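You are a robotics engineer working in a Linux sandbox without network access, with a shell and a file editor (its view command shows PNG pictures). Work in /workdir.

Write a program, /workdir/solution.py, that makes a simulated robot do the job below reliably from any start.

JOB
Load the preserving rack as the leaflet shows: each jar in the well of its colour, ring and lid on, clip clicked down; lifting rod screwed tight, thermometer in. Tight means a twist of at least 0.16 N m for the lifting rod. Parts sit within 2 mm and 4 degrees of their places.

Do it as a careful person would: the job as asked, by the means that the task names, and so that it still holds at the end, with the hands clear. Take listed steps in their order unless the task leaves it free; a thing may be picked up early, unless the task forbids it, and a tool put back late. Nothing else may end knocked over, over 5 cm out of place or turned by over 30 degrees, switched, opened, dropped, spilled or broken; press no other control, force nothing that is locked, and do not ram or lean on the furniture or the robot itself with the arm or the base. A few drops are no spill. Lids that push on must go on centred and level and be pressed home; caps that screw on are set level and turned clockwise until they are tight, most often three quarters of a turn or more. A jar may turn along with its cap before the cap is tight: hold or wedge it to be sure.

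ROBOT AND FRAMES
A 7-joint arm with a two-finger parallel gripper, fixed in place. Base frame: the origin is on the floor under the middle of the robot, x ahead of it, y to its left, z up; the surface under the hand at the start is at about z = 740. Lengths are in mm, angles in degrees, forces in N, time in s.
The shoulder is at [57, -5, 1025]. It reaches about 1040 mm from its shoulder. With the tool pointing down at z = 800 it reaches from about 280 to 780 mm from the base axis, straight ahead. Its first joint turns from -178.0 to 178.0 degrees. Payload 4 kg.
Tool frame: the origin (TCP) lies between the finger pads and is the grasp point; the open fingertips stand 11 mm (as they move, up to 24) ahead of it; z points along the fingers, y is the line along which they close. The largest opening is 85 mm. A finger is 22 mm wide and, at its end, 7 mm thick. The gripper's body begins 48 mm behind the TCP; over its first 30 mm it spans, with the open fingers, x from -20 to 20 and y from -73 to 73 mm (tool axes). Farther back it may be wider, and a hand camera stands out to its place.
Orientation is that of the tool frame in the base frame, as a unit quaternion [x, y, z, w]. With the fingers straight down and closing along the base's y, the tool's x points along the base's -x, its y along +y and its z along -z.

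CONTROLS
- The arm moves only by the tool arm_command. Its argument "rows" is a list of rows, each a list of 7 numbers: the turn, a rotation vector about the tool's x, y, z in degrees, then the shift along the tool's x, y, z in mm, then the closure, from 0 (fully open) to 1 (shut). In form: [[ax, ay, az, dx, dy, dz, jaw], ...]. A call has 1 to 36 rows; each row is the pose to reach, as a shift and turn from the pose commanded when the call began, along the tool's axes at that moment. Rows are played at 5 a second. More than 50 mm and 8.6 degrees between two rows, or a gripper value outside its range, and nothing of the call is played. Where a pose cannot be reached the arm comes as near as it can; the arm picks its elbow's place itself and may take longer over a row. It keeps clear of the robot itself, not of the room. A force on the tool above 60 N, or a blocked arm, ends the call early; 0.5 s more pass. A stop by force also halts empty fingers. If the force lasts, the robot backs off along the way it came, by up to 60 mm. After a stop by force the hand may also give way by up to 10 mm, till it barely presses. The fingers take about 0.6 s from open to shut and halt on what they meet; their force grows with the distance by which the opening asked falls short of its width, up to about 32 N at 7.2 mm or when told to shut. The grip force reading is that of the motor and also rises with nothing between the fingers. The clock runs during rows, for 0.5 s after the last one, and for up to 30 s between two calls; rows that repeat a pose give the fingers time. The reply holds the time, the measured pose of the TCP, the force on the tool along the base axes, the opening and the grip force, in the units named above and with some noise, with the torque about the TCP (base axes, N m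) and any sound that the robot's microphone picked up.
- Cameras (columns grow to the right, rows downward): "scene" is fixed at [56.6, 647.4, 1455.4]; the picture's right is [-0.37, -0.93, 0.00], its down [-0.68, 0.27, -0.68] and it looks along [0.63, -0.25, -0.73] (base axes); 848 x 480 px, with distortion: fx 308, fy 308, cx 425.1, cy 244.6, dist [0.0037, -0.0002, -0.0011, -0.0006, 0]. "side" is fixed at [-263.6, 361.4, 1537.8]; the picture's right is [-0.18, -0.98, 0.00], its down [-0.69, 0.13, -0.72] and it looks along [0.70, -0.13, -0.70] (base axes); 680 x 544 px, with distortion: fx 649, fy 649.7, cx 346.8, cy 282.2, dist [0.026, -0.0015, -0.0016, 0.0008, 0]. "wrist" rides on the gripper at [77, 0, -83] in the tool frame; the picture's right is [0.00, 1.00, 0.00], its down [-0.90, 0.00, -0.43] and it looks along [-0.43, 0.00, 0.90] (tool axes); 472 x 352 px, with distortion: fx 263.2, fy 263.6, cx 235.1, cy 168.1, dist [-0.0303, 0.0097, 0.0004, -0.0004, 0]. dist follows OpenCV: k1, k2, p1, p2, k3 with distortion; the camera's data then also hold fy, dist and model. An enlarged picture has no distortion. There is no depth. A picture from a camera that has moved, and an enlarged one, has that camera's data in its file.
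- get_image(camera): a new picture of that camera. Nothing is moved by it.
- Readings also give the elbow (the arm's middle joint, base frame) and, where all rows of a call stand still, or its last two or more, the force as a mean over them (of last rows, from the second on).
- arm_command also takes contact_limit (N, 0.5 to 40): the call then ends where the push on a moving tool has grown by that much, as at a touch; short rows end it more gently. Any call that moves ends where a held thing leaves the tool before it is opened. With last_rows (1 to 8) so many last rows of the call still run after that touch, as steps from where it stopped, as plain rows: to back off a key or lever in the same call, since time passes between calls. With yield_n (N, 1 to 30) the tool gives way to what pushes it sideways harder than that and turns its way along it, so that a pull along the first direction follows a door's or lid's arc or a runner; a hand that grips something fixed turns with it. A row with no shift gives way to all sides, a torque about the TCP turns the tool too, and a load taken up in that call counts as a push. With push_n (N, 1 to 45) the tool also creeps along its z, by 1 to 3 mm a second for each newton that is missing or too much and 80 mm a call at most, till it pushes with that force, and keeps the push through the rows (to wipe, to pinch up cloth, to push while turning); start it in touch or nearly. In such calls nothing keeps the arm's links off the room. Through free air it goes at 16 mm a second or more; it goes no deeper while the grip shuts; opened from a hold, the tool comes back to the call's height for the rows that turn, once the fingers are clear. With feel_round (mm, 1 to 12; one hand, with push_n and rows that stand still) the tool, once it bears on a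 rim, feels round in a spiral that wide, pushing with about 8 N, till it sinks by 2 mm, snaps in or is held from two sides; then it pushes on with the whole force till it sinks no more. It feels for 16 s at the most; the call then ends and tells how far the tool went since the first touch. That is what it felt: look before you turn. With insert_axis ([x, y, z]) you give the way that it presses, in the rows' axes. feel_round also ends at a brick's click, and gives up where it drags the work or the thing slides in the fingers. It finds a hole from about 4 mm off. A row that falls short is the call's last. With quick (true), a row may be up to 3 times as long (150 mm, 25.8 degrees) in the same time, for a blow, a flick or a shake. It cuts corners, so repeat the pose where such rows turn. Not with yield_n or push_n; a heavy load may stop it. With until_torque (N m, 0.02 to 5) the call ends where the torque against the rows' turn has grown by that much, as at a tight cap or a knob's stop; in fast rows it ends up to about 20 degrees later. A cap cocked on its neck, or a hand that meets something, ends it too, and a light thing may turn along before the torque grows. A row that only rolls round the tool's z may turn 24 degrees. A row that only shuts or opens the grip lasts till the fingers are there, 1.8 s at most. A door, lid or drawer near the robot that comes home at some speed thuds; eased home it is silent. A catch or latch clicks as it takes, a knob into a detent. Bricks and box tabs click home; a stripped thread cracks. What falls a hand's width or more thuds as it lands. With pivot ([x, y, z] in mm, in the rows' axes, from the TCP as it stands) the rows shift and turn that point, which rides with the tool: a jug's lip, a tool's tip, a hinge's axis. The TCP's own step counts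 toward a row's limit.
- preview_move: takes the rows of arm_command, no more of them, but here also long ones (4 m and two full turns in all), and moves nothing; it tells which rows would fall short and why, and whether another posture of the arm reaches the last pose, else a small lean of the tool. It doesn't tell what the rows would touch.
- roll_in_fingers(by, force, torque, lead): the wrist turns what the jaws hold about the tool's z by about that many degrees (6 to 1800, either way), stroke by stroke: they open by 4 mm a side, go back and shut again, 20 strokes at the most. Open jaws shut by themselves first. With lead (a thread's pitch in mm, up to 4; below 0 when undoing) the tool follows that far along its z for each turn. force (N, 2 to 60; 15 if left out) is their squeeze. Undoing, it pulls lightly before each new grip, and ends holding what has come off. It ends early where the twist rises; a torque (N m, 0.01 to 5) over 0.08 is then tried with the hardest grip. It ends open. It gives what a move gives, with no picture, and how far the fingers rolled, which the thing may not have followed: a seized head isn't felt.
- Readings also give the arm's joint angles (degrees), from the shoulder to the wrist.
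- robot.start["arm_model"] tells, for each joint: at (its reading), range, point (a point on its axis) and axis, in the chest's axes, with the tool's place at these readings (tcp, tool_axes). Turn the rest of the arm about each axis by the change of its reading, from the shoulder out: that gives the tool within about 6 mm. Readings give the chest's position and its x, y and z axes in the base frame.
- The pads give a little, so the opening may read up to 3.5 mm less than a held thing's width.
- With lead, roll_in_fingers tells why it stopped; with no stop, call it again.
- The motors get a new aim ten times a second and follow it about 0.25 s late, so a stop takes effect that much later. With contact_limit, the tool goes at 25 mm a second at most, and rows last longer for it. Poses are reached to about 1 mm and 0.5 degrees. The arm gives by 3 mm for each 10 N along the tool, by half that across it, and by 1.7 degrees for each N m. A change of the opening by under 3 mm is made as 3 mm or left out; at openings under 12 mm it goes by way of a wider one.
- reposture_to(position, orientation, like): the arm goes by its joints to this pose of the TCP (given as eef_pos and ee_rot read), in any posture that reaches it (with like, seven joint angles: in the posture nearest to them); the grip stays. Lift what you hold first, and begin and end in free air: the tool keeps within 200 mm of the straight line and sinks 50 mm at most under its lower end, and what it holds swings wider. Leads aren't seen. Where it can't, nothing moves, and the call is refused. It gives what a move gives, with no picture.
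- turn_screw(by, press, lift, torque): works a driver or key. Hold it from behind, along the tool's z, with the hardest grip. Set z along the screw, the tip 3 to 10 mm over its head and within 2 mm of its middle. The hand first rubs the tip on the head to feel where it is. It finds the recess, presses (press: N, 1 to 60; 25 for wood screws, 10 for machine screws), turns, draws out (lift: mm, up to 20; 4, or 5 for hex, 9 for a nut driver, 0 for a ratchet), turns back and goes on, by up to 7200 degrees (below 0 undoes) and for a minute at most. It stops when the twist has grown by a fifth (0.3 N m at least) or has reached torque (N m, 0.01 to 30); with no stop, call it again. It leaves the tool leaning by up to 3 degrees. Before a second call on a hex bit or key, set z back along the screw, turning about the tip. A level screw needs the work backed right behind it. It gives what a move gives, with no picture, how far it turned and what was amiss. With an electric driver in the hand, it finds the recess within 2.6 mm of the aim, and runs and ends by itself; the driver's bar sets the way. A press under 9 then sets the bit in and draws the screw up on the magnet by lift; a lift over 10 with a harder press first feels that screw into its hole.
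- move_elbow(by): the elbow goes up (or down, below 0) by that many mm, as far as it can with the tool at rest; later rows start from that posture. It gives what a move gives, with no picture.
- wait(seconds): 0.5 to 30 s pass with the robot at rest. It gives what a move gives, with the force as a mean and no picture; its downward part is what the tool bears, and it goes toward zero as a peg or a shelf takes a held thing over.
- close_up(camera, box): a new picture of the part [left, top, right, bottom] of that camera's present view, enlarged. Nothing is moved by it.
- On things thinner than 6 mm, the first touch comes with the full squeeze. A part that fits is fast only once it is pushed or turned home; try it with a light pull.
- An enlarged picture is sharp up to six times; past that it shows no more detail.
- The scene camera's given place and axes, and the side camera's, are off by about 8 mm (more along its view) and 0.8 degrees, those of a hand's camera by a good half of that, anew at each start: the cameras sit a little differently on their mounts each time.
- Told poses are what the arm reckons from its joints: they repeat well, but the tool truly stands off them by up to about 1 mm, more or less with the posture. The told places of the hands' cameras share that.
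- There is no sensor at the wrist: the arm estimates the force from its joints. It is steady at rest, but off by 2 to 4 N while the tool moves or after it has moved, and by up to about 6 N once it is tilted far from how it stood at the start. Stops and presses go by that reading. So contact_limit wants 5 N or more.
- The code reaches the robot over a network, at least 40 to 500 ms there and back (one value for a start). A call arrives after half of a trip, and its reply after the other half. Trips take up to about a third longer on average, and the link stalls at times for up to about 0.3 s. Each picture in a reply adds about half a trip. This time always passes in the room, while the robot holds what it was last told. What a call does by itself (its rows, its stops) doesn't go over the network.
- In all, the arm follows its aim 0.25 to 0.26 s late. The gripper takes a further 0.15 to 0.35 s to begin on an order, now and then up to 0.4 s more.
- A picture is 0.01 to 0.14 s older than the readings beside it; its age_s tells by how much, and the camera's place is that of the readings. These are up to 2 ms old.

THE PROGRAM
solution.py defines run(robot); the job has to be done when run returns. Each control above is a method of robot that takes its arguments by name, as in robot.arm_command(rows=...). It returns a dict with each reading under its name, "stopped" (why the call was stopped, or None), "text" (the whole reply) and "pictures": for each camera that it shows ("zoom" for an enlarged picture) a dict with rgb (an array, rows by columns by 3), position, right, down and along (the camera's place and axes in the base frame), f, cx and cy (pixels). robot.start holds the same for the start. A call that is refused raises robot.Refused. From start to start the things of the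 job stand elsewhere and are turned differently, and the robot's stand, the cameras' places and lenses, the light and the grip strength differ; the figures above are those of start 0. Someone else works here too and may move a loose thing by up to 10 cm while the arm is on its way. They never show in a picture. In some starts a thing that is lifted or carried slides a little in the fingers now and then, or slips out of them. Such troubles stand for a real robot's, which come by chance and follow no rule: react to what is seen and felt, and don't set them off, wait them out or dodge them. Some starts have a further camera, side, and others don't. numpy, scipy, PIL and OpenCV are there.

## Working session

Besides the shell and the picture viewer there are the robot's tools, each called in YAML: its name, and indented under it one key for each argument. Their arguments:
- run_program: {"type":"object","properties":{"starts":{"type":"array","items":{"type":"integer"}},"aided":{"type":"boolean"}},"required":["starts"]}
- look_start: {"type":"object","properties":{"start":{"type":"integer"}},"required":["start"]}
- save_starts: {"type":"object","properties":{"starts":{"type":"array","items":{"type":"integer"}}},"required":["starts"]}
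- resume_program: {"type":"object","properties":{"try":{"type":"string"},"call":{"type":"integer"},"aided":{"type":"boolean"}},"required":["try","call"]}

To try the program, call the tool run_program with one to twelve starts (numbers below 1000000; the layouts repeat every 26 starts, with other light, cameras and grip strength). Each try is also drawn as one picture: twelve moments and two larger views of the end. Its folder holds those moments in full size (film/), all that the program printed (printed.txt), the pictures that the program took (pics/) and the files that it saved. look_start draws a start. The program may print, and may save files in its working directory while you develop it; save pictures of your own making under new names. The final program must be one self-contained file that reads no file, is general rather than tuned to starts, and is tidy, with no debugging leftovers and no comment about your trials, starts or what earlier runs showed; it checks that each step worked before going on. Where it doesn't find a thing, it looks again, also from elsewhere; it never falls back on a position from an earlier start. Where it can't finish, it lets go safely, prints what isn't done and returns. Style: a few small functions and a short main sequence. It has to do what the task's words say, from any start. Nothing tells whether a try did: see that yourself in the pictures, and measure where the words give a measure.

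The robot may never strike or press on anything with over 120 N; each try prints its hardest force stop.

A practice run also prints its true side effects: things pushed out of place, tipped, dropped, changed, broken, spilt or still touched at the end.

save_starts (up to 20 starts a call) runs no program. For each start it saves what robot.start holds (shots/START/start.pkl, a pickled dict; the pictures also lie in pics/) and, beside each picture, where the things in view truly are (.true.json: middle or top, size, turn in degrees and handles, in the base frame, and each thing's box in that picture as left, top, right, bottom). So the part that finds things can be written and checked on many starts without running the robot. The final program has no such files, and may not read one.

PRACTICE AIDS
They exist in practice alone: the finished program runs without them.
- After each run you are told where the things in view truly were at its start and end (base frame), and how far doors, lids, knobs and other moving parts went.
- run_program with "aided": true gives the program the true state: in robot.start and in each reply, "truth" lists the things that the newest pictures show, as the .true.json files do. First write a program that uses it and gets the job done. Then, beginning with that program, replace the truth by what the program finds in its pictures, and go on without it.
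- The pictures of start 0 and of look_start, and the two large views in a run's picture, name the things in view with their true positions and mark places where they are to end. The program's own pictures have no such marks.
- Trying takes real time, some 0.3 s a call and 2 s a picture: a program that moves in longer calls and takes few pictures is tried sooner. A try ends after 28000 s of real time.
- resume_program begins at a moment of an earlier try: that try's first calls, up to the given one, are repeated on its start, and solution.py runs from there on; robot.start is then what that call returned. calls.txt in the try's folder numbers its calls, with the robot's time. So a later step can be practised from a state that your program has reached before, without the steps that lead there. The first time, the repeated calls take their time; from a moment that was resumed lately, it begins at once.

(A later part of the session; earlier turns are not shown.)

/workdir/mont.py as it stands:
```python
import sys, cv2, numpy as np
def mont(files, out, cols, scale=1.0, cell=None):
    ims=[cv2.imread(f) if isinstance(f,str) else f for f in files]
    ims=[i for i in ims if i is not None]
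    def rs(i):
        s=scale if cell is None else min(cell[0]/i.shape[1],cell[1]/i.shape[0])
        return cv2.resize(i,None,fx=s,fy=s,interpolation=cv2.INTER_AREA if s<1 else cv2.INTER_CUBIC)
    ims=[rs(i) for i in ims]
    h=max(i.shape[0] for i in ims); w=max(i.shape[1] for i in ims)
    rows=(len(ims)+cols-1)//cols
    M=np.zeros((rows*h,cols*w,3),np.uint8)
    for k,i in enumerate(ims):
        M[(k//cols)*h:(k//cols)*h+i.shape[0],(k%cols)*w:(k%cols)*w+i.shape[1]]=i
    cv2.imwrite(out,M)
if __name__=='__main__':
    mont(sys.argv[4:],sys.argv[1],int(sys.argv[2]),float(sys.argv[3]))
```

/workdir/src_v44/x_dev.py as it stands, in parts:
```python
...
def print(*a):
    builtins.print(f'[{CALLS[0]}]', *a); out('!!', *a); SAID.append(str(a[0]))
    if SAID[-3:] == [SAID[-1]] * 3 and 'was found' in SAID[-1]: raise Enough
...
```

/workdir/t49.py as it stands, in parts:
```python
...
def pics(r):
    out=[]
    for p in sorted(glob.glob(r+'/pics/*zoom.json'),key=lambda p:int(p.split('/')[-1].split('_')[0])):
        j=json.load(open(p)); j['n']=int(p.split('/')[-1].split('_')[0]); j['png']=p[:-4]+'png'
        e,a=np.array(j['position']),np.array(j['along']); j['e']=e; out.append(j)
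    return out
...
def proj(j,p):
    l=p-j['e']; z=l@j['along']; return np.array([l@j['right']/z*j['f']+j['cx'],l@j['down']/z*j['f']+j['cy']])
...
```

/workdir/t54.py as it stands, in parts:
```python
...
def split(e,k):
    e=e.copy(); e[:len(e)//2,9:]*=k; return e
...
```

run_program:
  starts: [105,106,107,109,111,113,134,136,143,151,154,160]

```text
start 105: the program ran to its end; ended at 1390 s after 907 calls; force stops 0; side effects: none; picture: runs/047_start105/film.png
truly, at the start (base frame, mm): preserving rack middle [580.0, 70.0, 766.0], turned 178.0 degrees; green baby food jar middle [467.0, 353.0, 772.0], turned 9.0 degrees; rubber sealing ring middle [568.0, 353.0, 756.0], turned 12.0 degrees; glass jar lid middle [419.0, -178.0, 746.0], turned -49.0 degrees; orange baby food jar middle [427.0, 222.0, 772.0], turned 8.0 degrees; rubber sealing ring middle [588.0, 260.0, 756.0], turned 12.0 degrees; glass jar lid middle [514.0, -268.0, 746.0], turned -103.0 degrees; yellow baby food jar middle [346.0, 356.0, 772.0], turned -59.0 degrees; rubber sealing ring middle [652.0, 372.0, 756.0], turned 12.0 degrees; glass jar lid middle [479.0, -84.0, 746.0], turned -90.0 degrees; purple baby food jar middle [393.0, -88.0, 772.0], turned 156.0 degrees; rubber sealing ring middle [672.0, 279.0, 756.0], turned 12.0 degrees; glass jar lid middle [643.0, -410.0, 746.0], turned -28.0 degrees; preserving thermometer middle [641.0, -117.0, 752.0], turned -140.0 degrees; spring clip middle [386.0, 108.0, 748.0], turned -62.0 degrees; spring clip middle [719.0, -116.0, 748.0], turned 92.0 degrees
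truly, at the end (base frame, mm): preserving rack middle [580.0, 70.0, 766.0], turned 178.0 degrees; green baby food jar middle [628.0, 115.0, 779.0], turned -8.0 degrees; rubber sealing ring middle [531.0, 18.0, 804.0], turned -2.0 degrees; glass jar lid middle [533.0, 118.0, 811.0], turned -7.0 degrees; orange baby food jar middle [534.0, 118.0, 779.0], turned -6.0 degrees; rubber sealing ring middle [534.0, 124.0, 804.0], turned 178.0 degrees; glass jar lid middle [625.0, 22.0, 811.0], turned -60.0 degrees; yellow baby food jar middle [531.0, 24.0, 779.0], turned -136.0 degrees; rubber sealing ring middle [625.0, 16.0, 804.0], turned -2.0 degrees; glass jar lid middle [627.0, 116.0, 811.0], turned -61.0 degrees; purple baby food jar middle [626.0, 22.0, 779.0], turned -176.0 degrees; rubber sealing ring middle [628.0, 120.0, 804.0], turned 178.0 degrees; glass jar lid middle [532.0, 24.0, 811.0], turned 19.0 degrees; preserving thermometer middle [578.0, -17.0, 803.0], turned -170.0 degrees; spring clip middle [531.0, 24.0, 810.0], turned 178.0 degrees; spring clip middle [626.0, 22.0, 810.0], turned 178.0 degrees
Trouble: the clip slipped out

start 106: the program ran to its end; ended at 1213 s after 753 calls; force stops 0; side effects: none; picture: runs/047_start106/film.png
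truly, at the start (base frame, mm): preserving rack middle [481.0, 263.0, 766.0], turned -46.0 degrees; green baby food jar middle [301.0, 217.0, 772.0], turned 169.0 degrees; rubber sealing ring middle [327.0, 526.0, 756.0], turned 27.0 degrees; glass jar lid middle [710.0, 104.0, 746.0], turned -72.0 degrees; orange baby food jar middle [176.0, 388.0, 772.0], turned -86.0 degrees; rubber sealing ring middle [369.0, 441.0, 756.0], turned 27.0 degrees; glass jar lid middle [621.0, 48.0, 746.0], turned 45.0 degrees; yellow baby food jar middle [215.0, 592.0, 772.0], turned 10.0 degrees; rubber sealing ring middle [404.0, 565.0, 756.0], turned 27.0 degrees; glass jar lid middle [568.0, 109.0, 746.0], turned -146.0 degrees; purple baby food jar middle [253.0, 318.0, 772.0], turned -134.0 degrees; rubber sealing ring middle [446.0, 480.0, 756.0], turned 27.0 degrees; glass jar lid middle [400.0, 113.0, 746.0], turned -110.0 degrees; preserving thermometer middle [781.0, 25.0, 752.0], turned 155.0 degrees; spring clip middle [880.0, 287.0, 748.0], turned -52.0 degrees; spring clip middle [676.0, -24.0, 748.0], turned -105.0 degrees
truly, at the end (base frame, mm): preserving rack middle [481.0, 263.0, 766.0], turned -46.0 degrees; green baby food jar middle [413.0, 264.0, 779.0], turned 168.0 degrees; rubber sealing ring middle [550.0, 266.0, 804.0], turned 134.0 degrees; glass jar lid middle [547.0, 262.0, 811.0], turned -59.0 degrees; orange baby food jar middle [479.0, 197.0, 779.0], turned -146.0 degrees; rubber sealing ring middle [409.0, 261.0, 804.0], turned -46.0 degrees; glass jar lid middle [481.0, 328.0, 811.0], turned 89.0 degrees; yellow baby food jar middle [547.0, 262.0, 779.0], turned 9.0 degrees; rubber sealing ring middle [484.0, 332.0, 804.0], turned 133.0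 degrees; glass jar lid middle [413.0, 264.0, 811.0], turned -118.0 degrees; purple baby food jar middle [481.0, 329.0, 779.0], turned -149.0 degrees; rubber sealing ring middle [475.0, 193.0, 804.0], turned -45.0 degrees; glass jar lid middle [478.0, 198.0, 811.0], turned -96.0 degrees; preserving thermometer middle [545.0, 323.0, 803.0], turned -125.0 degrees; spring clip middle [479.0, 197.0, 810.0], turned -46.0 degrees; spring clip middle [413.0, 264.0, 810.0], turned 134.0 degrees

start 107: the program ran to its end; ended at 1128 s after 720 calls; force stops 0; side effects: none; picture: runs/047_start107/film.png
truly, at the start (base frame, mm): preserving rack middle [601.0, 247.0, 766.0], turned -45.0 degrees; green baby food jar middle [278.0, 500.0, 772.0], turned -107.0 degrees; rubber sealing ring middle [451.0, 475.0, 756.0], turned 44.0 degrees; glass jar lid middle [435.0, 164.0, 746.0], turned -132.0 degrees; orange baby food jar middle [333.0, 271.0, 772.0], turned -33.0 degrees; rubber sealing ring middle [517.0, 406.0, 756.0], turned 44.0 degrees; glass jar lid middle [743.0, -121.0, 746.0], turned 74.0 degrees; yellow baby food jar middle [238.0, 407.0, 772.0], turned -94.0 degrees; rubber sealing ring middle [513.0, 534.0, 756.0], turned 44.0 degrees; glass jar lid middle [579.0, -27.0, 746.0], turned -29.0 degrees; purple baby food jar middle [432.0, 378.0, 772.0], turned -136.0 degrees; rubber sealing ring middle [579.0, 466.0, 756.0], turned 44.0 degrees; glass jar lid middle [828.0, -50.0, 746.0], turned 97.0 degrees; preserving thermometer middle [765.0, 60.0, 752.0], turned -107.0 degrees; spring clip middle [785.0, 206.0, 748.0], turned 125.0 degrees; spring clip middle [501.0, 97.0, 748.0], turned 2.0 degrees
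truly, at the end (base frame, mm): preserving rack middle [601.0, 248.0, 766.0], turned -45.0 degrees; green baby food jar middle [535.0, 248.0, 779.0], turned -137.0 degrees; rubber sealing ring middle [605.0, 319.0, 804.0], turned 134.0 degrees; glass jar lid middle [601.0, 180.0, 811.0], turned -131.0 degrees; orange baby food jar middle [601.0, 180.0, 779.0], turned -64.0 degrees; rubber sealing ring middle [597.0, 177.0, 804.0], turned -44.0 degrees; glass jar lid middle [601.0, 314.0, 811.0], turned 120.0 degrees; yellow baby food jar middle [668.0, 248.0, 779.0], turned -79.0 degrees; rubber sealing ring middle [672.0, 252.0, 804.0], turned 135.0 degrees; glass jar lid middle [535.0, 248.0, 811.0], turned 1.0 degrees; purple baby food jar middle [601.0, 315.0, 779.0], turned -157.0 degrees; rubber sealing ring middle [531.0, 245.0, 804.0], turned -44.0 degrees; glass jar lid middle [668.0, 248.0, 811.0], turned 112.0 degrees; preserving thermometer middle [664.0, 309.0, 803.0], turned 44.0 degrees; spring clip middle [668.0, 248.0, 810.0], turned 135.0 degrees; spring clip middle [535.0, 248.0, 810.0], turned -45.0 degrees
Trouble: no room for the hand at the ring

start 109: the program ran to its end; ended at 1922 s after 1308 calls; force stops 0; side effects: none; picture: runs/047_start109/film.png
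truly, at the start (base frame, mm): preserving rack middle [495.0, 283.0, 766.0], turned -45.0 degrees; green baby food jar middle [212.0, 411.0, 772.0], turned -54.0 degrees; rubber sealing ring middle [311.0, 509.0, 756.0], turned 53.0 degrees; glass jar lid middle [529.0, -2.0, 746.0], turned -165.0 degrees; orange baby food jar middle [287.0, 356.0, 772.0], turned -48.0 degrees; rubber sealing ring middle [387.0, 453.0, 756.0], turned 53.0 degrees; glass jar lid middle [648.0, -111.0, 746.0], turned -66.0 degrees; yellow baby food jar middle [336.0, 224.0, 772.0], turned 39.0 degrees; rubber sealing ring middle [362.0, 578.0, 756.0], turned 53.0 degrees; glass jar lid middle [570.0, 92.0, 746.0], turned 136.0 degrees; purple baby food jar middle [171.0, 489.0, 772.0], turned 44.0 degrees; rubber sealing ring middle [439.0, 522.0, 756.0], turned 53.0 degrees; glass jar lid middle [781.0, 49.0, 746.0], turned -47.0 degrees; preserving thermometer middle [922.0, 98.0, 752.0], turned 2.0 degrees; spring clip middle [461.0, 79.0, 748.0], turned -88.0 degrees; spring clip middle [842.0, 283.0, 748.0], turned -53.0 degrees
truly, at the end (base frame, mm): preserving rack middle [495.0, 283.0, 766.0], turned -45.0 degrees; green baby food jar middle [428.0, 282.0, 779.0], turned -84.0 degrees; rubber sealing ring middle [565.0, 287.0, 804.0], turned 135.0 degrees; glass jar lid middle [494.0, 217.0, 811.0], turned -122.0 degrees; orange baby food jar middle [494.0, 216.0, 779.0], turned -92.0 degrees; rubber sealing ring middle [424.0, 278.0, 804.0], turned -46.0 degrees; glass jar lid middle [494.0, 349.0, 811.0], turned -7.0 degrees; yellow baby food jar middle [561.0, 282.0, 779.0], turned 69.0 degrees; rubber sealing ring middle [498.0, 354.0, 804.0], turned 134.0 degrees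; glass jar lid middle [427.0, 282.0, 811.0], turned 166.0 degrees; purple baby food jar middle [494.0, 349.0, 779.0], turned 10.0 degrees; rubber sealing ring middle [490.0, 213.0, 804.0], turned -45.0 degrees; glass jar lid middle [561.0, 282.0, 811.0], turned -16.0 degrees; preserving thermometer middle [558.0, 344.0, 803.0], turned -169.0 degrees; spring clip middle [428.0, 282.0, 810.0], turned 135.0 degrees; spring clip middle [494.0, 216.0, 810.0], turned -45.0 degrees
Trouble: the purple jar does not go in
Trouble: the clip did not come up
Trouble: the clip did not come up
Trouble: the thermometer did not come up

start 111: the program ran to its end; ended at 2372 s after 1600 calls; force stops 0; side effects: none; picture: runs/047_start111/film.png
truly, at the start (base frame, mm): preserving rack middle [514.0, 8.0, 766.0], turned -178.0 degrees; green baby food jar middle [418.0, 274.0, 772.0], turned 71.0 degrees; rubber sealing ring middle [559.0, 302.0, 756.0], turned 1.0 degrees; glass jar lid middle [333.0, -165.0, 746.0], turned -144.0 degrees; orange baby food jar middle [345.0, 54.0, 772.0], turned -13.0 degrees; rubber sealing ring middle [561.0, 207.0, 756.0], turned 1.0 degrees; glass jar lid middle [353.0, -47.0, 746.0], turned 167.0 degrees; yellow baby food jar middle [368.0, 393.0, 772.0], turned 49.0 degrees; rubber sealing ring middle [644.0, 304.0, 756.0], turned 1.0 degrees; glass jar lid middle [489.0, -390.0, 746.0], turned 6.0 degrees; purple baby food jar middle [358.0, 181.0, 772.0], turned 168.0 degrees; rubber sealing ring middle [647.0, 209.0, 756.0], turned 1.0 degrees; glass jar lid middle [362.0, -287.0, 746.0], turned 71.0 degrees; preserving thermometer middle [634.0, -406.0, 752.0], turned -83.0 degrees; spring clip middle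 [550.0, -139.0, 748.0], turned -178.0 degrees; spring clip middle [558.0, -272.0, 748.0], turned 118.0 degrees
truly, at the end (base frame, mm): preserving rack middle [514.0, 8.0, 766.0], turned -178.0 degrees; green baby food jar middle [559.0, 57.0, 779.0], turned 73.0 degrees; rubber sealing ring middle [562.0, -43.0, 804.0], turned 3.0 degrees; glass jar lid middle [560.0, 56.0, 811.0], turned -98.0 degrees; orange baby food jar middle [465.0, 54.0, 779.0], turned -12.0 degrees; rubber sealing ring middle [465.0, 59.0, 804.0], turned -178.0 degrees; glass jar lid middle [464.0, 54.0, 811.0], turned -177.0 degrees; yellow baby food jar middle [468.0, -40.0, 779.0], turned -46.0 degrees; rubber sealing ring middle [468.0, -46.0, 804.0], turned 2.0 degrees; glass jar lid middle [468.0, -41.0, 811.0], turned 38.0 degrees; purple baby food jar middle [562.0, -38.0, 779.0], turned 143.0 degrees; rubber sealing ring middle [559.0, 62.0, 804.0], turned -178.0 degrees; glass jar lid middle [562.0, -37.0, 811.0], turned 103.0 degrees; preserving thermometer middle [517.0, -81.0, 803.0], turned -154.0 degrees; spring clip middle [559.0, 57.0, 810.0], turned -178.0 degrees; spring clip middle [468.0, -40.0, 810.0], turned -177.0 degrees
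Trouble: the purple jar did not come up
Trouble: the yellow jar is not where it should be
Trouble: the clip did not come up
Trouble: the clip did not arrive
Trouble: the lifting rod did not arrive
Trouble: the lifting rod is not where it should be

start 113: the program ran to its end; ended at 1262 s after 766 calls; force stops 0; side effects: none; picture: runs/047_start113/film.png
truly, at the start (base frame, mm): preserving rack middle [493.0, -128.0, 766.0], turned -91.0 degrees; green baby food jar middle [380.0, 299.0, 772.0], turned -175.0 degrees; rubber sealing ring middle [535.0, 170.0, 756.0], turned 5.0 degrees; glass jar lid middle [431.0, -298.0, 746.0], turned -168.0 degrees; orange baby food jar middle [439.0, 92.0, 772.0], turned -25.0 degrees; rubber sealing ring middle [543.0, 76.0, 756.0], turned 5.0 degrees; glass jar lid middle [326.0, -222.0, 746.0], turned 126.0 degrees; yellow baby food jar middle [358.0, 137.0, 772.0], turned -1.0 degrees; rubber sealing ring middle [621.0, 177.0, 756.0], turned 5.0 degrees; glass jar lid middle [391.0, -491.0, 746.0], turned -140.0 degrees; purple baby food jar middle [441.0, 211.0, 772.0], turned 90.0 degrees; rubber sealing ring middle [629.0, 83.0, 756.0], turned 5.0 degrees; glass jar lid middle [795.0, -320.0, 746.0], turned 11.0 degrees; preserving thermometer middle [646.0, -215.0, 752.0], turned 146.0 degrees; spring clip middle [328.0, -28.0, 748.0], turned 78.0 degrees; spring clip middle [489.0, -484.0, 748.0], turned -51.0 degrees
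truly, at the end (base frame, mm): preserving rack middle [493.0, -128.0, 766.0], turned -91.0 degrees; green baby food jar middle [446.0, -79.0, 779.0], turned 138.0 degrees; rubber sealing ring middle [545.0, -82.0, 804.0], turned 89.0 degrees; glass jar lid middle [446.0, -79.0, 811.0], turned -139.0 degrees; orange baby food jar middle [445.0, -173.0, 779.0], turned -71.0 degrees; rubber sealing ring middle [441.0, -79.0, 804.0], turned -91.0 degrees; glass jar lid middle [445.0, -173.0, 811.0], turned 169.0 degrees; yellow baby food jar middle [538.0, -175.0, 779.0], turned -3.0 degrees; rubber sealing ring middle [543.0, -176.0, 804.0], turned 89.0 degrees; glass jar lid middle [539.0, -82.0, 811.0], turned -81.0 degrees; purple baby food jar middle [540.0, -82.0, 779.0], turned 59.0 degrees; rubber sealing ring middle [440.0, -173.0, 804.0], turned -91.0 degrees; glass jar lid middle [538.0, -175.0, 811.0], turned 10.0 degrees; preserving thermometer middle [579.0, -130.0, 803.0], turned -169.0 degrees; spring clip middle [540.0, -82.0, 810.0], turned 89.0 degrees; spring clip middle [445.0, -173.0, 810.0], turned -91.0 degrees

start 134: the program ran to its end; ended at 1742 s after 1123 calls; force stops 0; side effects: none; picture: runs/047_start134/film.png
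truly, at the start (base frame, mm): preserving rack middle [530.0, 247.0, 766.0], turned -45.0 degrees; green baby food jar middle [337.0, 200.0, 772.0], turned 13.0 degrees; rubber sealing ring middle [389.0, 486.0, 756.0], turned 44.0 degrees; glass jar lid middle [670.0, 60.0, 746.0], turned -119.0 degrees; orange baby food jar middle [294.0, 351.0, 772.0], turned 77.0 degrees; rubber sealing ring middle [455.0, 417.0, 756.0], turned 44.0 degrees; glass jar lid middle [577.0, -110.0, 746.0], turned -109.0 degrees; yellow baby food jar middle [187.0, 517.0, 772.0], turned 160.0 degrees; rubber sealing ring middle [451.0, 545.0, 756.0], turned 44.0 degrees; glass jar lid middle [570.0, 41.0, 746.0], turned 119.0 degrees; purple baby food jar middle [300.0, 537.0, 772.0], turned -131.0 degrees; rubber sealing ring middle [517.0, 477.0, 756.0], turned 44.0 degrees; glass jar lid middle [691.0, -47.0, 746.0], turned 152.0 degrees; preserving thermometer middle [636.0, 127.0, 752.0], turned 133.0 degrees; spring clip middle [742.0, 96.0, 748.0], turned -34.0 degrees; spring clip middle [739.0, 234.0, 748.0], turned 161.0 degrees
truly, at the end (base frame, mm): preserving rack middle [530.0, 247.0, 766.0], turned -45.0 degrees; green baby food jar middle [463.0, 248.0, 779.0], turned 13.0 degrees; rubber sealing ring middle [600.0, 251.0, 804.0], turned 136.0 degrees; glass jar lid middle [530.0, 314.0, 811.0], turned -90.0 degrees; orange baby food jar middle [529.0, 181.0, 779.0], turned 31.0 degrees; rubber sealing ring middle [459.0, 243.0, 804.0], turned -45.0 degrees; glass jar lid middle [463.0, 247.0, 811.0], turned -49.0 degrees; yellow baby food jar middle [596.0, 247.0, 779.0], turned 170.0 degrees; rubber sealing ring middle [535.0, 319.0, 804.0], turned 135.0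 degrees; glass jar lid middle [529.0, 181.0, 811.0], turned 149.0 degrees; purple baby food jar middle [530.0, 315.0, 779.0], turned -162.0 degrees; rubber sealing ring middle [525.0, 177.0, 804.0], turned -45.0 degrees; glass jar lid middle [595.0, 247.0, 811.0], turned -176.0 degrees; preserving thermometer middle [592.0, 309.0, 803.0], turned 19.0 degrees; spring clip middle [529.0, 181.0, 810.0], turned -45.0 degrees; spring clip middle [530.0, 315.0, 810.0], turned 136.0 degrees
Trouble: the yellow jar did not arrive

start 136: the program ran to its end; ended at 1572 s after 839 calls; force stops 0; side effects: none; picture: runs/047_start136/film.png
truly, at the start (base frame, mm): preserving rack middle [601.0, 318.0, 766.0], turned -45.0 degrees; green baby food jar middle [306.0, 393.0, 772.0], turned 56.0 degrees; rubber sealing ring middle [416.0, 540.0, 756.0], turned 39.0 degrees; glass jar lid middle [669.0, -20.0, 746.0], turned 46.0 degrees; orange baby food jar middle [420.0, 400.0, 772.0], turned 37.0 degrees; rubber sealing ring middle [475.0, 466.0, 756.0], turned 39.0 degrees; glass jar lid middle [774.0, 33.0, 746.0], turned -39.0 degrees; yellow baby food jar middle [238.0, 513.0, 772.0], turned -117.0 degrees; rubber sealing ring middle [483.0, 594.0, 756.0], turned 39.0 degrees; glass jar lid middle [758.0, 146.0, 746.0], turned -63.0 degrees; purple baby food jar middle [405.0, 273.0, 772.0], turned -78.0 degrees; rubber sealing ring middle [542.0, 520.0, 756.0], turned 39.0 degrees; glass jar lid middle [484.0, 199.0, 746.0], turned 169.0 degrees; preserving thermometer middle [912.0, 85.0, 752.0], turned 33.0 degrees; spring clip middle [827.0, 80.0, 748.0], turned -40.0 degrees; spring clip middle [637.0, 157.0, 748.0], turned 30.0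 degrees
truly, at the end (base frame, mm): preserving rack middle [601.0, 318.0, 766.0], turned -45.0 degrees; green baby food jar middle [534.0, 318.0, 779.0], turned 41.0 degrees; rubber sealing ring middle [604.0, 389.0, 804.0], turned 134.0 degrees; glass jar lid middle [534.0, 318.0, 811.0], turned 76.0 degrees; orange baby food jar middle [601.0, 252.0, 779.0], turned 7.0 degrees; rubber sealing ring middle [598.0, 249.0, 804.0], turned -45.0 degrees; glass jar lid middle [667.0, 318.0, 811.0], turned -9.0 degrees; yellow baby food jar middle [667.0, 318.0, 779.0], turned -119.0 degrees; rubber sealing ring middle [670.0, 321.0, 804.0], turned 134.0 degrees; glass jar lid middle [601.0, 385.0, 811.0], turned -34.0 degrees; purple baby food jar middle [601.0, 385.0, 779.0], turned -79.0 degrees; rubber sealing ring middle [530.0, 314.0, 804.0], turned -45.0 degrees; glass jar lid middle [601.0, 251.0, 811.0], turned -176.0 degrees; preserving thermometer middle [663.0, 380.0, 803.0], turned -34.0 degrees; spring clip middle [534.0, 318.0, 810.0], turned 135.0 degrees; spring clip middle [601.0, 252.0, 810.0], turned -45.0 degrees

start 143: the program ran to its end; ended at 1308 s after 787 calls; force stops 0; side effects: none; picture: runs/047_start143/film.png
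truly, at the start (base frame, mm): preserving rack middle [548.0, 104.0, 766.0], turned 2.0 degrees; green baby food jar middle [378.0, 276.0, 772.0], turned 68.0 degrees; rubber sealing ring middle [543.0, 433.0, 756.0], turned 9.0 degrees; glass jar lid middle [379.0, 37.0, 746.0], turned -135.0 degrees; orange baby food jar middle [317.0, 361.0, 772.0], turned -97.0 degrees; rubber sealing ring middle [557.0, 339.0, 756.0], turned 9.0 degrees; glass jar lid middle [560.0, -71.0, 746.0], turned 134.0 degrees; yellow baby food jar middle [436.0, 499.0, 772.0], turned -168.0 degrees; rubber sealing ring middle [628.0, 446.0, 756.0], turned 9.0 degrees; glass jar lid middle [394.0, -138.0, 746.0], turned -2.0 degrees; purple baby food jar middle [334.0, 122.0, 772.0], turned -176.0 degrees; rubber sealing ring middle [642.0, 352.0, 756.0], turned 9.0 degrees; glass jar lid middle [398.0, -283.0, 746.0], turned -5.0 degrees; preserving thermometer middle [684.0, -71.0, 752.0], turned 96.0 degrees; spring clip middle [480.0, -254.0, 748.0], turned 174.0 degrees; spring clip middle [564.0, -150.0, 748.0], turned 6.0 degrees
truly, at the end (base frame, mm): preserving rack middle [548.0, 104.0, 766.0], turned 2.0 degrees; green baby food jar middle [501.0, 55.0, 779.0], turned 55.0 degrees; rubber sealing ring middle [500.0, 154.0, 804.0], turned -179.0 degrees; glass jar lid middle [595.0, 59.0, 811.0], turned -133.0 degrees; orange baby food jar middle [595.0, 58.0, 779.0], turned -135.0 degrees; rubber sealing ring middle [595.0, 53.0, 804.0], turned 2.0 degrees; glass jar lid middle [592.0, 152.0, 811.0], turned 151.0 degrees; yellow baby food jar middle [593.0, 152.0, 779.0], turned 88.0 degrees; rubber sealing ring middle [593.0, 157.0, 804.0], turned -178.0 degrees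; glass jar lid middle [501.0, 55.0, 811.0], turned 30.0 degrees; purple baby food jar middle [499.0, 149.0, 779.0], turned 179.0 degrees; rubber sealing ring middle [501.0, 50.0, 804.0], turned 2.0 degrees; glass jar lid middle [499.0, 148.0, 811.0], turned 72.0 degrees; preserving thermometer middle [545.0, 191.0, 803.0], turned 28.0 degrees; spring clip middle [595.0, 58.0, 810.0], turned -178.0 degrees; spring clip middle [501.0, 55.0, 810.0], turned 2.0 degrees

start 151: the program ran to its end; ended at 1338 s after 800 calls; force stops 0; side effects: none; picture: runs/047_start151/film.png
truly, at the start (base frame, mm): preserving rack middle [535.0, 114.0, 766.0], turned -83.0 degrees; green baby food jar middle [337.0, 91.0, 772.0], turned -77.0 degrees; rubber sealing ring middle [554.0, 395.0, 756.0], turned 4.0 degrees; glass jar lid middle [570.0, -179.0, 746.0], turned 174.0 degrees; orange baby food jar middle [434.0, 441.0, 772.0], turned 174.0 degrees; rubber sealing ring middle [561.0, 300.0, 756.0], turned 4.0 degrees; glass jar lid middle [457.0, -168.0, 746.0], turned 5.0 degrees; yellow baby food jar middle [519.0, 517.0, 772.0], turned 87.0 degrees; rubber sealing ring middle [640.0, 401.0, 756.0], turned 4.0 degrees; glass jar lid middle [545.0, -283.0, 746.0], turned -15.0 degrees; purple baby food jar middle [424.0, 331.0, 772.0], turned 130.0 degrees; rubber sealing ring middle [647.0, 306.0, 756.0], turned 4.0 degrees; glass jar lid middle [376.0, -299.0, 746.0], turned -179.0 degrees; preserving thermometer middle [451.0, -68.0, 752.0], turned -104.0 degrees; spring clip middle [328.0, -17.0, 748.0], turned 3.0 degrees; spring clip middle [578.0, -69.0, 748.0], turned 65.0 degrees
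truly, at the end (base frame, mm): preserving rack middle [535.0, 114.0, 766.0], turned -83.0 degrees; green baby food jar middle [482.0, 154.0, 779.0], turned -71.0 degrees; rubber sealing ring middle [580.0, 166.0, 804.0], turned 96.0 degrees; glass jar lid middle [575.0, 165.0, 811.0], turned -149.0 degrees; orange baby food jar middle [493.0, 61.0, 779.0], turned 107.0 degrees; rubber sealing ring middle [487.0, 61.0, 804.0], turned -82.0 degrees; glass jar lid middle [492.0, 61.0, 811.0], turned 57.0 degrees; yellow baby food jar middle [586.0, 73.0, 779.0], turned 79.0 degrees; rubber sealing ring middle [591.0, 73.0, 804.0], turned 97.0 degrees; glass jar lid middle [586.0, 73.0, 811.0], turned 37.0 degrees; purple baby food jar middle [575.0, 166.0, 779.0], turned 91.0 degrees; rubber sealing ring middle [476.0, 153.0, 804.0], turned -83.0 degrees; glass jar lid middle [481.0, 154.0, 811.0], turned -97.0 degrees; preserving thermometer middle [621.0, 126.0, 803.0], turned -146.0 degrees; spring clip middle [482.0, 154.0, 810.0], turned -83.0 degrees; spring clip middle [493.0, 61.0, 810.0], turned -83.0 degrees
Trouble: no room for the hand at the ring

start 154: the program ran to its end; ended at 1242 s after 789 calls; force stops 0; side effects: none; picture: runs/047_start154/film.png
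truly, at the start (base frame, mm): preserving rack middle [513.0, 325.0, 766.0], turned 55.0 degrees; green baby food jar middle [132.0, 541.0, 772.0], turned 55.0 degrees; rubber sealing ring middle [265.0, 558.0, 756.0], turned 45.0 degrees; glass jar lid middle [474.0, 105.0, 746.0], turned 169.0 degrees; orange baby food jar middle [214.0, 302.0, 772.0], turned 83.0 degrees; rubber sealing ring middle [333.0, 491.0, 756.0], turned 45.0 degrees; glass jar lid middle [528.0, 43.0, 746.0], turned -132.0 degrees; yellow baby food jar middle [295.0, 410.0, 772.0], turned -157.0 degrees; rubber sealing ring middle [326.0, 619.0, 756.0], turned 45.0 degrees; glass jar lid middle [298.0, 257.0, 746.0], turned -120.0 degrees; purple baby food jar middle [165.0, 424.0, 772.0], turned 118.0 degrees; rubber sealing ring middle [393.0, 551.0, 756.0], turned 45.0 degrees; glass jar lid middle [656.0, 3.0, 746.0], turned 49.0 degrees; preserving thermometer middle [605.0, -66.0, 752.0], turned -142.0 degrees; spring clip middle [580.0, 130.0, 748.0], turned 57.0 degrees; spring clip middle [891.0, 156.0, 748.0], turned 47.0 degrees
truly, at the end (base frame, mm): preserving rack middle [513.0, 325.0, 766.0], turned 55.0 degrees; green baby food jar middle [524.0, 259.0, 779.0], turned 5.0 degrees; rubber sealing ring middle [443.0, 316.0, 804.0], turned -125.0 degrees; glass jar lid middle [524.0, 258.0, 811.0], turned 179.0 degrees; orange baby food jar middle [579.0, 335.0, 779.0], turned 48.0 degrees; rubber sealing ring middle [529.0, 255.0, 804.0], turned 55.0 degrees; glass jar lid middle [448.0, 313.0, 811.0], turned -107.0 degrees; yellow baby food jar middle [503.0, 390.0, 779.0], turned 168.0 degrees; rubber sealing ring middle [498.0, 393.0, 804.0], turned -125.0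 degrees; glass jar lid middle [578.0, 335.0, 811.0], turned -140.0 degrees; purple baby food jar middle [448.0, 313.0, 779.0], turned 83.0 degrees; rubber sealing ring middle [583.0, 332.0, 804.0], turned 55.0 degrees; glass jar lid middle [502.0, 390.0, 811.0], turned 89.0 degrees; preserving thermometer middle [442.0, 375.0, 803.0], turned 55.0 degrees; spring clip middle [579.0, 335.0, 810.0], turned 54.0 degrees; spring clip middle [503.0, 390.0, 810.0], turned 55.0 degrees

start 160: the program ran to its end; ended at 2363 s after 1862 calls; force stops 0; side effects: none; picture: runs/047_start160/film.png
truly, at the start (base frame, mm): preserving rack middle [530.0, 247.0, 766.0], turned -45.0 degrees; green baby food jar middle [337.0, 200.0, 772.0], turned 13.0 degrees; rubber sealing ring middle [389.0, 486.0, 756.0], turned 44.0 degrees; glass jar lid middle [670.0, 60.0, 746.0], turned -119.0 degrees; orange baby food jar middle [294.0, 351.0, 772.0], turned 77.0 degrees; rubber sealing ring middle [455.0, 417.0, 756.0], turned 44.0 degrees; glass jar lid middle [577.0, -110.0, 746.0], turned -109.0 degrees; yellow baby food jar middle [187.0, 517.0, 772.0], turned 160.0 degrees; rubber sealing ring middle [451.0, 545.0, 756.0], turned 44.0 degrees; glass jar lid middle [570.0, 41.0, 746.0], turned 119.0 degrees; purple baby food jar middle [300.0, 537.0, 772.0], turned -131.0 degrees; rubber sealing ring middle [517.0, 477.0, 756.0], turned 44.0 degrees; glass jar lid middle [691.0, -47.0, 746.0], turned 152.0 degrees; preserving thermometer middle [636.0, 127.0, 752.0], turned 133.0 degrees; spring clip middle [742.0, 96.0, 748.0], turned -34.0 degrees; spring clip middle [739.0, 234.0, 748.0], turned 161.0 degrees
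truly, at the end (base frame, mm): preserving rack middle [530.0, 247.0, 766.0], turned -45.0 degrees; green baby food jar middle [463.0, 248.0, 779.0], turned 13.0 degrees; rubber sealing ring middle [534.0, 318.0, 804.0], turned 135.0 degrees; glass jar lid middle [529.0, 315.0, 811.0], turned -93.0 degrees; orange baby food jar middle [529.0, 181.0, 779.0], turned 32.0 degrees; rubber sealing ring middle [459.0, 244.0, 804.0], turned -45.0 degrees; glass jar lid middle [462.0, 247.0, 811.0], turned -60.0 degrees; yellow baby food jar middle [598.0, 248.0, 779.0], turned 169.0 degrees; rubber sealing ring middle [601.0, 252.0, 804.0], turned 135.0 degrees; glass jar lid middle [529.0, 181.0, 811.0], turned 149.0 degrees; purple baby food jar middle [529.0, 314.0, 779.0], turned -162.0 degrees; rubber sealing ring middle [526.0, 177.0, 804.0], turned -44.0 degrees; glass jar lid middle [597.0, 248.0, 811.0], turned -178.0 degrees; preserving thermometer middle [636.0, 127.0, 752.0], turned 133.0 degrees; spring clip middle [529.0, 181.0, 810.0], turned -45.0 degrees; spring clip middle [529.0, 314.0, 810.0], turned 135.0 degrees
Trouble: no room for the hand at the ring
Trouble: the fingers missed the lid
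Trouble: no clip can be taken
Trouble: no clip can be taken
Trouble: no clip can be taken
Trouble: no clip can be taken
Trouble: no clip can be taken
Trouble: no clip can be taken
Trouble: no clip can be taken
Trouble: no clip can be taken
Trouble: no clip can be taken
Trouble: no clip can be taken
Not done: yellow clip
Not done: rod
Not done: thermometer
```

View /workdir/runs/047_start160/film.png

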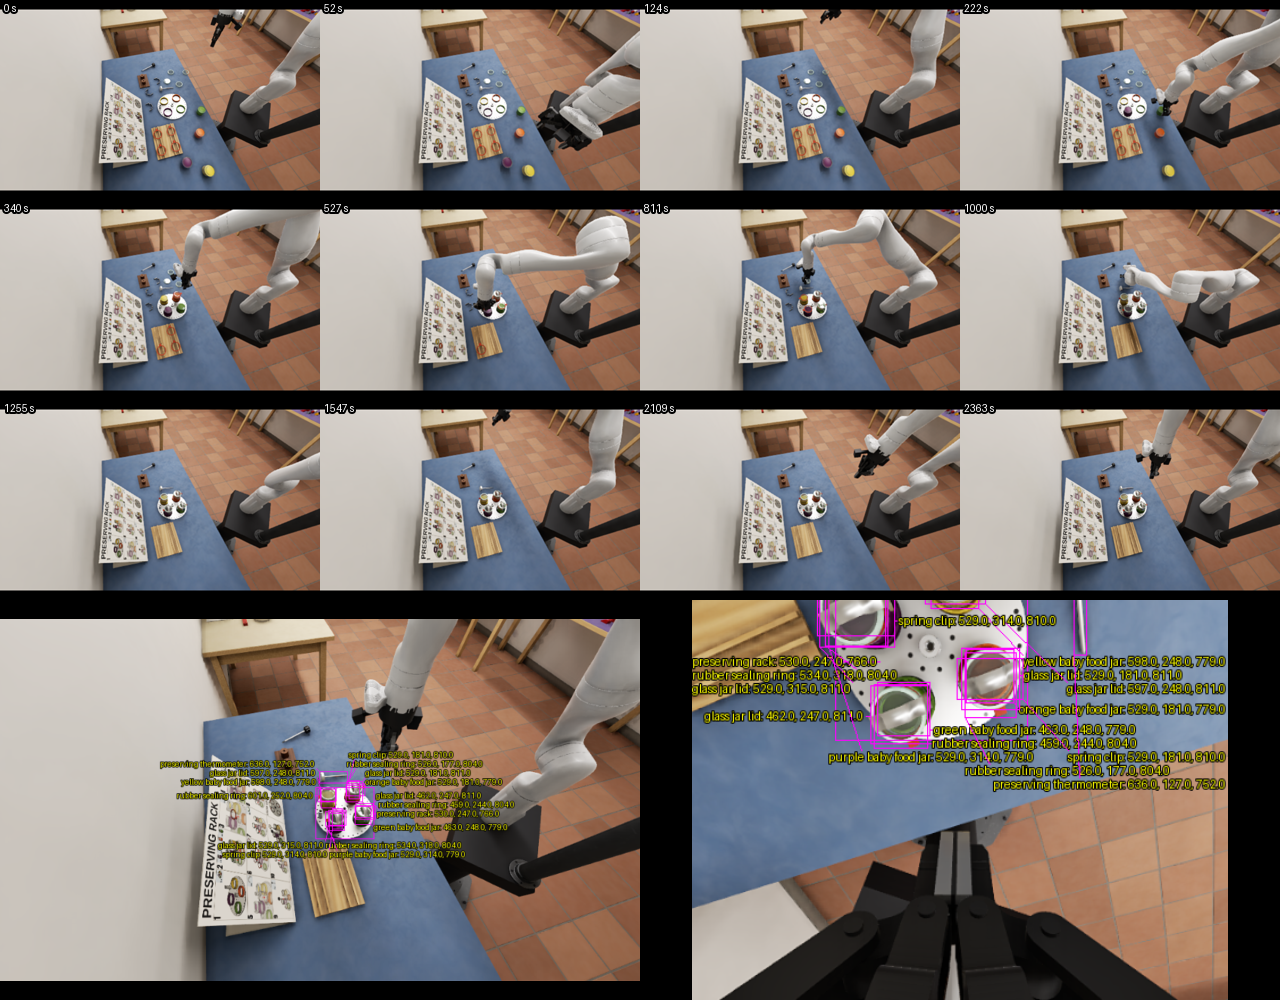

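```bash
cd /workdir; ls runs/047_start160 runs/047_start160/film; ls runs/047_start160/pics | wc -l; head -5 runs/047_start160/calls.txt | cut -c1-300; cat t49.py; cat t51.py; cat lay.py | head -30
```

```text
runs/047_start160:
calls.txt
film
film.png
pics
printed.txt
solution.py

runs/047_start160/film:
00_0s.png
01_52s.png
02_124s.png
03_222s.png
04_340s.png
05_527s.png
06_811s.png
07_1000s.png
08_1255s.png
09_1547s.png
10_2109s.png
11_2363s.png
762
1 0.9 s arm_command
2 1.1 s preview_move
3 6.3 s arm_command
4 7.6 s reposture_to
5 7.7 s preview_move
"t49.py RUN...: for each repeated sweep, the pictures just before it and the sweep's view of that place"
import sys,glob,json,cv2,numpy as np
from mont import mont
def pics(r):
    out=[]
    for p in sorted(glob.glob(r+'/pics/*zoom.json'),key=lambda p:int(p.split('/')[-1].split('_')[0])):
        j=json.load(open(p)); j['n']=int(p.split('/')[-1].split('_')[0]); j['png']=p[:-4]+'png'
        e,a=np.array(j['position']),np.array(j['along']); j['e']=e; out.append(j)
    return out
def centre(j,im):
    h,w=im.shape[:2]; d=np.array(j['along'])+np.array(j['right'])*(w/2-j['cx'])/j['f']+np.array(j['down'])*(h/2-j['cy'])/j['f']
    return j['e']+d*(748-j['e'][2])/d[2]
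def proj(j,p):
    l=p-j['e']; z=l@j['along']; return np.array([l@j['right']/z*j['f']+j['cx'],l@j['down']/z*j['f']+j['cy']])
def tile(im,t,S=(380,300)):
    h,w=im.shape[:2]; s=min(S[0]/w,S[1]/h); im=cv2.resize(im,None,fx=s,fy=s,interpolation=cv2.INTER_AREA)
    c=np.zeros((S[1],S[0],3),np.uint8); c[:im.shape[0],:im.shape[1]]=im[:S[1],:S[0]]; cv2.putText(c,t,(5,18),0,.55,(0,255,255),2); return c
def around(P,p,r=130):
    best=min(P,key=lambda j:np.linalg.norm(centre(j,cv2.imread(j['png'],cv2.IMREAD_REDUCED_GRAYSCALE_2).repeat(2,0).repeat(2,1))-p))
    return best
if __name__=='__main__':
  ims=[]
  for r in sys.argv[1:]:
    P=pics(r); hi=[j['e'][2]>1100 for j in P]
    for i in range(40,len(P)-12):
        if not hi[i-1] and all(hi[i:i+12]):
            k=i
            while k<len(P) and hi[k]: k+=1
            b=P[i-1]; im=cv2.imread(b['png']); p=centre(b,im); a=around(P[i:k],p)
            print(r,b['n'],p.round(),'eye',b['e'].round(),'sweep',P[i]['n'],P[k-1]['n'])
            am=cv2.imread(a['png']); cv2.circle(am,tuple(np.int32(proj(a,p))),6,(0,0,255),2)
            ims+=[tile(cv2.imread(P[i-2]['png']),f"{r[14:]} {P[i-2]['n']}"),tile(im,f"{r[14:]} {b['n']}"),tile(am,f"after {a['n']}")]
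  mont(ims,'tmp/m.png',6,0.85)
"t51.py RUN from to: low pictures of a try without log"
import sys
from t49 import *
r,a,b=sys.argv[1],int(sys.argv[2]),int(sys.argv[3]); ims=[]
for j in pics('runs/'+r):
    if a<=j['n']<=b and j['e'][2]<1100:
        im=cv2.imread(j['png']); p=centre(j,im); ims.append(tile(im,f"{j['n']} {p[0]:.0f},{p[1]:.0f}",(270,220)))
mont(ims,'tmp/m.png',7,1); print(len(ims))
from geo import *
from mont import mont
import glob
ims=[];info={}
for s in range(26):
    d=pickle.load(open(f'shots/{s}/start.pkl','rb'))
    T=json.load(open(f'shots/{s}/pics/000_side.true.json'))['things']
    rack=[t for t in T if 'rack' in t['name']][0]; ring=[t for t in T if t['name'].startswith('rubber')]
    c=np.array(rack['centre'],float); a=ring[0]['yaw']
    z=d['pictures']['side']; z2=d['pictures']['scene']
    X,Y=np.meshgrid(np.arange(620,-620,-2.5),np.arange(420,-300,-2.5)); P=np.array([c[0],c[1],748])+X[...,None]*hv(a+90)+Y[...,None]*hv(a)
    out=None
    for z in (d['pictures']['scene'],d['pictures']['side']):
        q=(P-z['position'])@np.array([z['right'],z['down'],z['along']]).T; u=q[...,:2]/q[...,2:]; r2=(u**2).sum(-1,keepdims=True); u=u*(1+z['dist'][0]*r2+z['dist'][1]*r2*r2); uv=(u*z['f']+[z['cx'],z['cy']]).astype(np.float32)
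        im=cv2.remap(np.ascontiguousarray(z['rgb'][:,:,::-1]),uv[...,0],uv[...,1],cv2.INTER_LINEAR)
        out=im if out is None else np.where(im.sum(2,keepdims=True)>0,im,out)
    r=np.hypot(P[...,0]-60,P[...,1]); out=np.ascontiguousarray(out); out[abs(r-720)<1.5]=(0,255,255); out[abs(r-900)<1.5]=(0,0,255);out[abs(r-300)<1.5]=(0,255,0)
    cv2.putText(out,str(s),(3,18),0,.7,(0,255,255),2); ims.append(out)
    print(s,'rack r %.0f az %.0f'%(np.hypot(c[0]-60,c[1]),np.degrees(np.arctan2(c[1],c[0]-60))),'yaw',rack['yaw'],'board',a,'far',sorted([(int(np.hypot(t['centre'][0]-60,t['centre'][1])),t['name'].split()[-1]) for t in T])[-2:],'near',min(int(np.hypot(t['centre'][0]-60,t['centre'][1])) for t in T),[ (t['name'][-5:],t['tilt'],t['centre'][2]) for t in T if (t['name'].split()[-1],t['tilt'],t['centre'][2]) not in (('jar',0,772),('lid',0,746),('ring',0,756),('rack',0,766),('clip',90,748),('thermometer',80,752))])
mont(ims[:12],'tmp/m.png',3); mont(ims[12:],'tmp/m2.png',3)
```

```bash
cd /workdir && python - <<'EOF'
import cv2,glob,numpy as np
from mont import mont
fs=sorted(glob.glob('runs/047_start160/film/*.png'))
ims=[]
for f in [fs[i] for i in (0,6,7,8,9,11)]:
    im=cv2.imread(f); h,w=im.shape[:2]
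    c=im[int(h*.2):int(h*.7),int(w*.3):int(w*.65)]
    c=cv2.resize(c,None,fx=2,fy=2,interpolation=cv2.INTER_CUBIC); cv2.putText(c,f.split('/')[-1],(5,18),0,.6,(0,255,255),2); ims.append(c)
print(im.shape)
mont(ims,'tmp/m2.png',3,1)
EOF
python t51.py 047_start160 800 1200; grep -n "" runs/047_start160/calls.txt | awk 'NR%60==0' | cut -c1-80 | tr '\n' ';'
```

```text
(400, 640, 3)
5
60:60 63.0 s preview_move;120:120 115.3 s preview_move;180:180 228.4 s arm_command;240:240 310.9 s wait;300:300 394.5 s arm_command;360:360 481.1 s arm_command;420:420 572.4 s arm_command;480:480 651.7 s wait;540:540 706.1 s wait;600:600 809.1 s arm_command;660:660 891.1 s arm_command;720:720 985.2 s arm_command;780:780 1074.5 s close_up;840:840 1126.9 s preview_move;900:900 1213.5 s arm_command;960:960 1266.9 s arm_command;1020:1020 1358.3 s wait;1080:1080 1408.2 s wait;1140:1140 1497.7 s close_up;1200:1200 1548.1 s close_up;1260:1260 1635.2 s preview_move;1320:1320 1720.2 s preview_move;1380:1380 1771.9 s arm_command;1440:1440 1858.6 s wait;1500:1500 1911.2 s wait;1560:1560 2000.3 s close_up;1620:1620 2048.1 s close_up;1680:1680 2133.9 s preview_move;1740:1740 2185.2 s preview_move;1800:1800 2275.8 s arm_command;1860:1860 2359.9 s preview_move;
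```

View /workdir/tmp/m2.png

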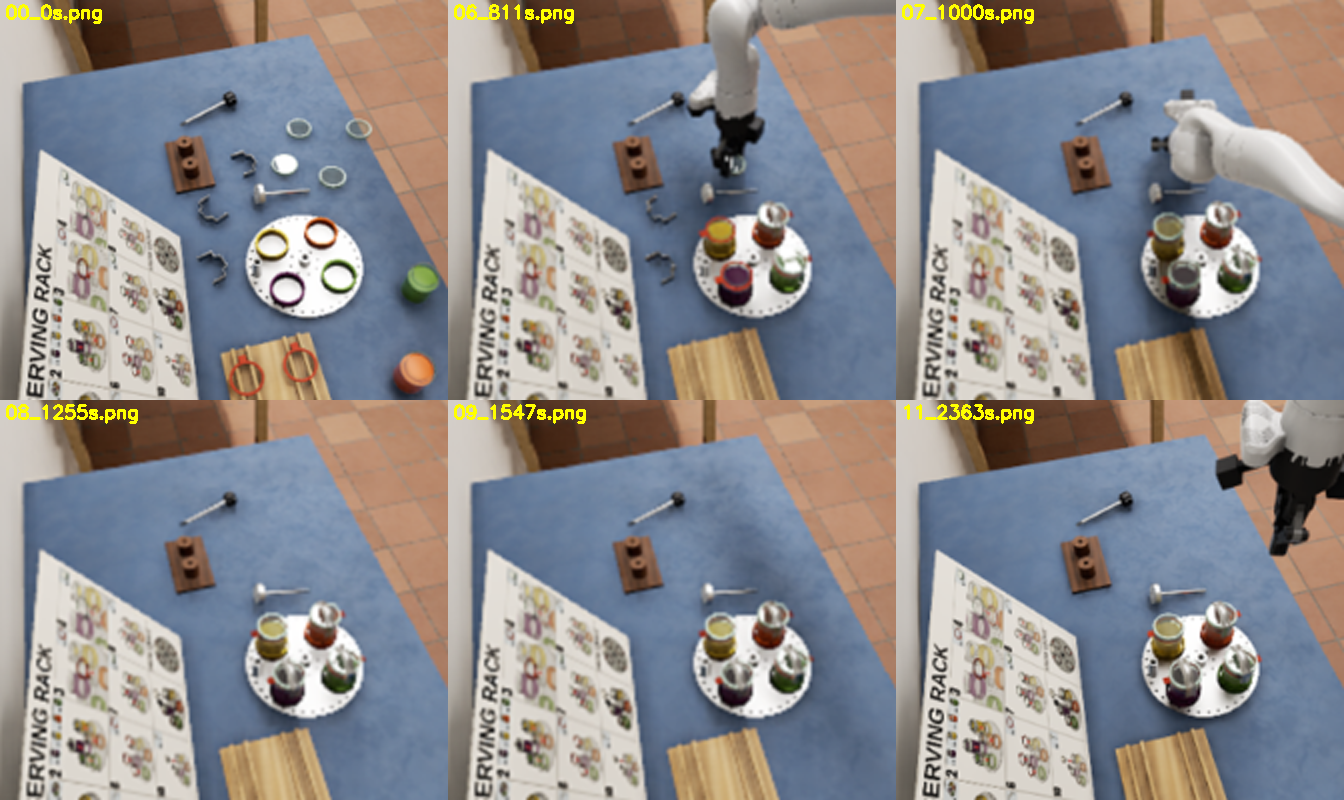

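```bash
cd /workdir && cat > t56.py <<'EOF'
"t56.py RUN x y [r]: rectified views of a place through a try"
import sys
from t49 import *
r,x,y=sys.argv[1],float(sys.argv[2]),float(sys.argv[3]); R=float(sys.argv[4]) if len(sys.argv)>4 else 130
lo,hi=(int(sys.argv[5]),int(sys.argv[6])) if len(sys.argv)>6 else (0,9999)
ims=[]; last=-99
g=np.arange(R,-R,-R/130); Yg,Xg=np.meshgrid(y+g,x+g); P=np.stack([Xg,Yg,748+0*Xg],-1)
for j in pics('runs/'+r):
    if not lo<=j['n']<=hi: continue
    im=cv2.imread(j['png']); h,w=im.shape[:2]; u=proj(j,np.array([x,y,748.]))
    if (np.array([x,y,748.])-j['e'])@j['along']>0 and .12*w<u[0]<.88*w and .12*h<u[1]<.88*h and (j['n']-last>12 or j['e'][2]<1100):
        l=P-j['e']; z=l@j['along']; m=np.float32(np.stack([l@j['right']/z*j['f']+j['cx'],l@j['down']/z*j['f']+j['cy']],-1))
        o=cv2.remap(im,m,None,cv2.INTER_LINEAR); cv2.putText(o,f"{j['n']} z{j['e'][2]:.0f}",(4,16),0,.5,(0,255,255),2); ims.append(o); last=j['n']
mont(ims[:24],'tmp/m.png',6,1); print(len(ims))
EOF
python t56.py 047_start160 860 160 150
```

```text
24
```

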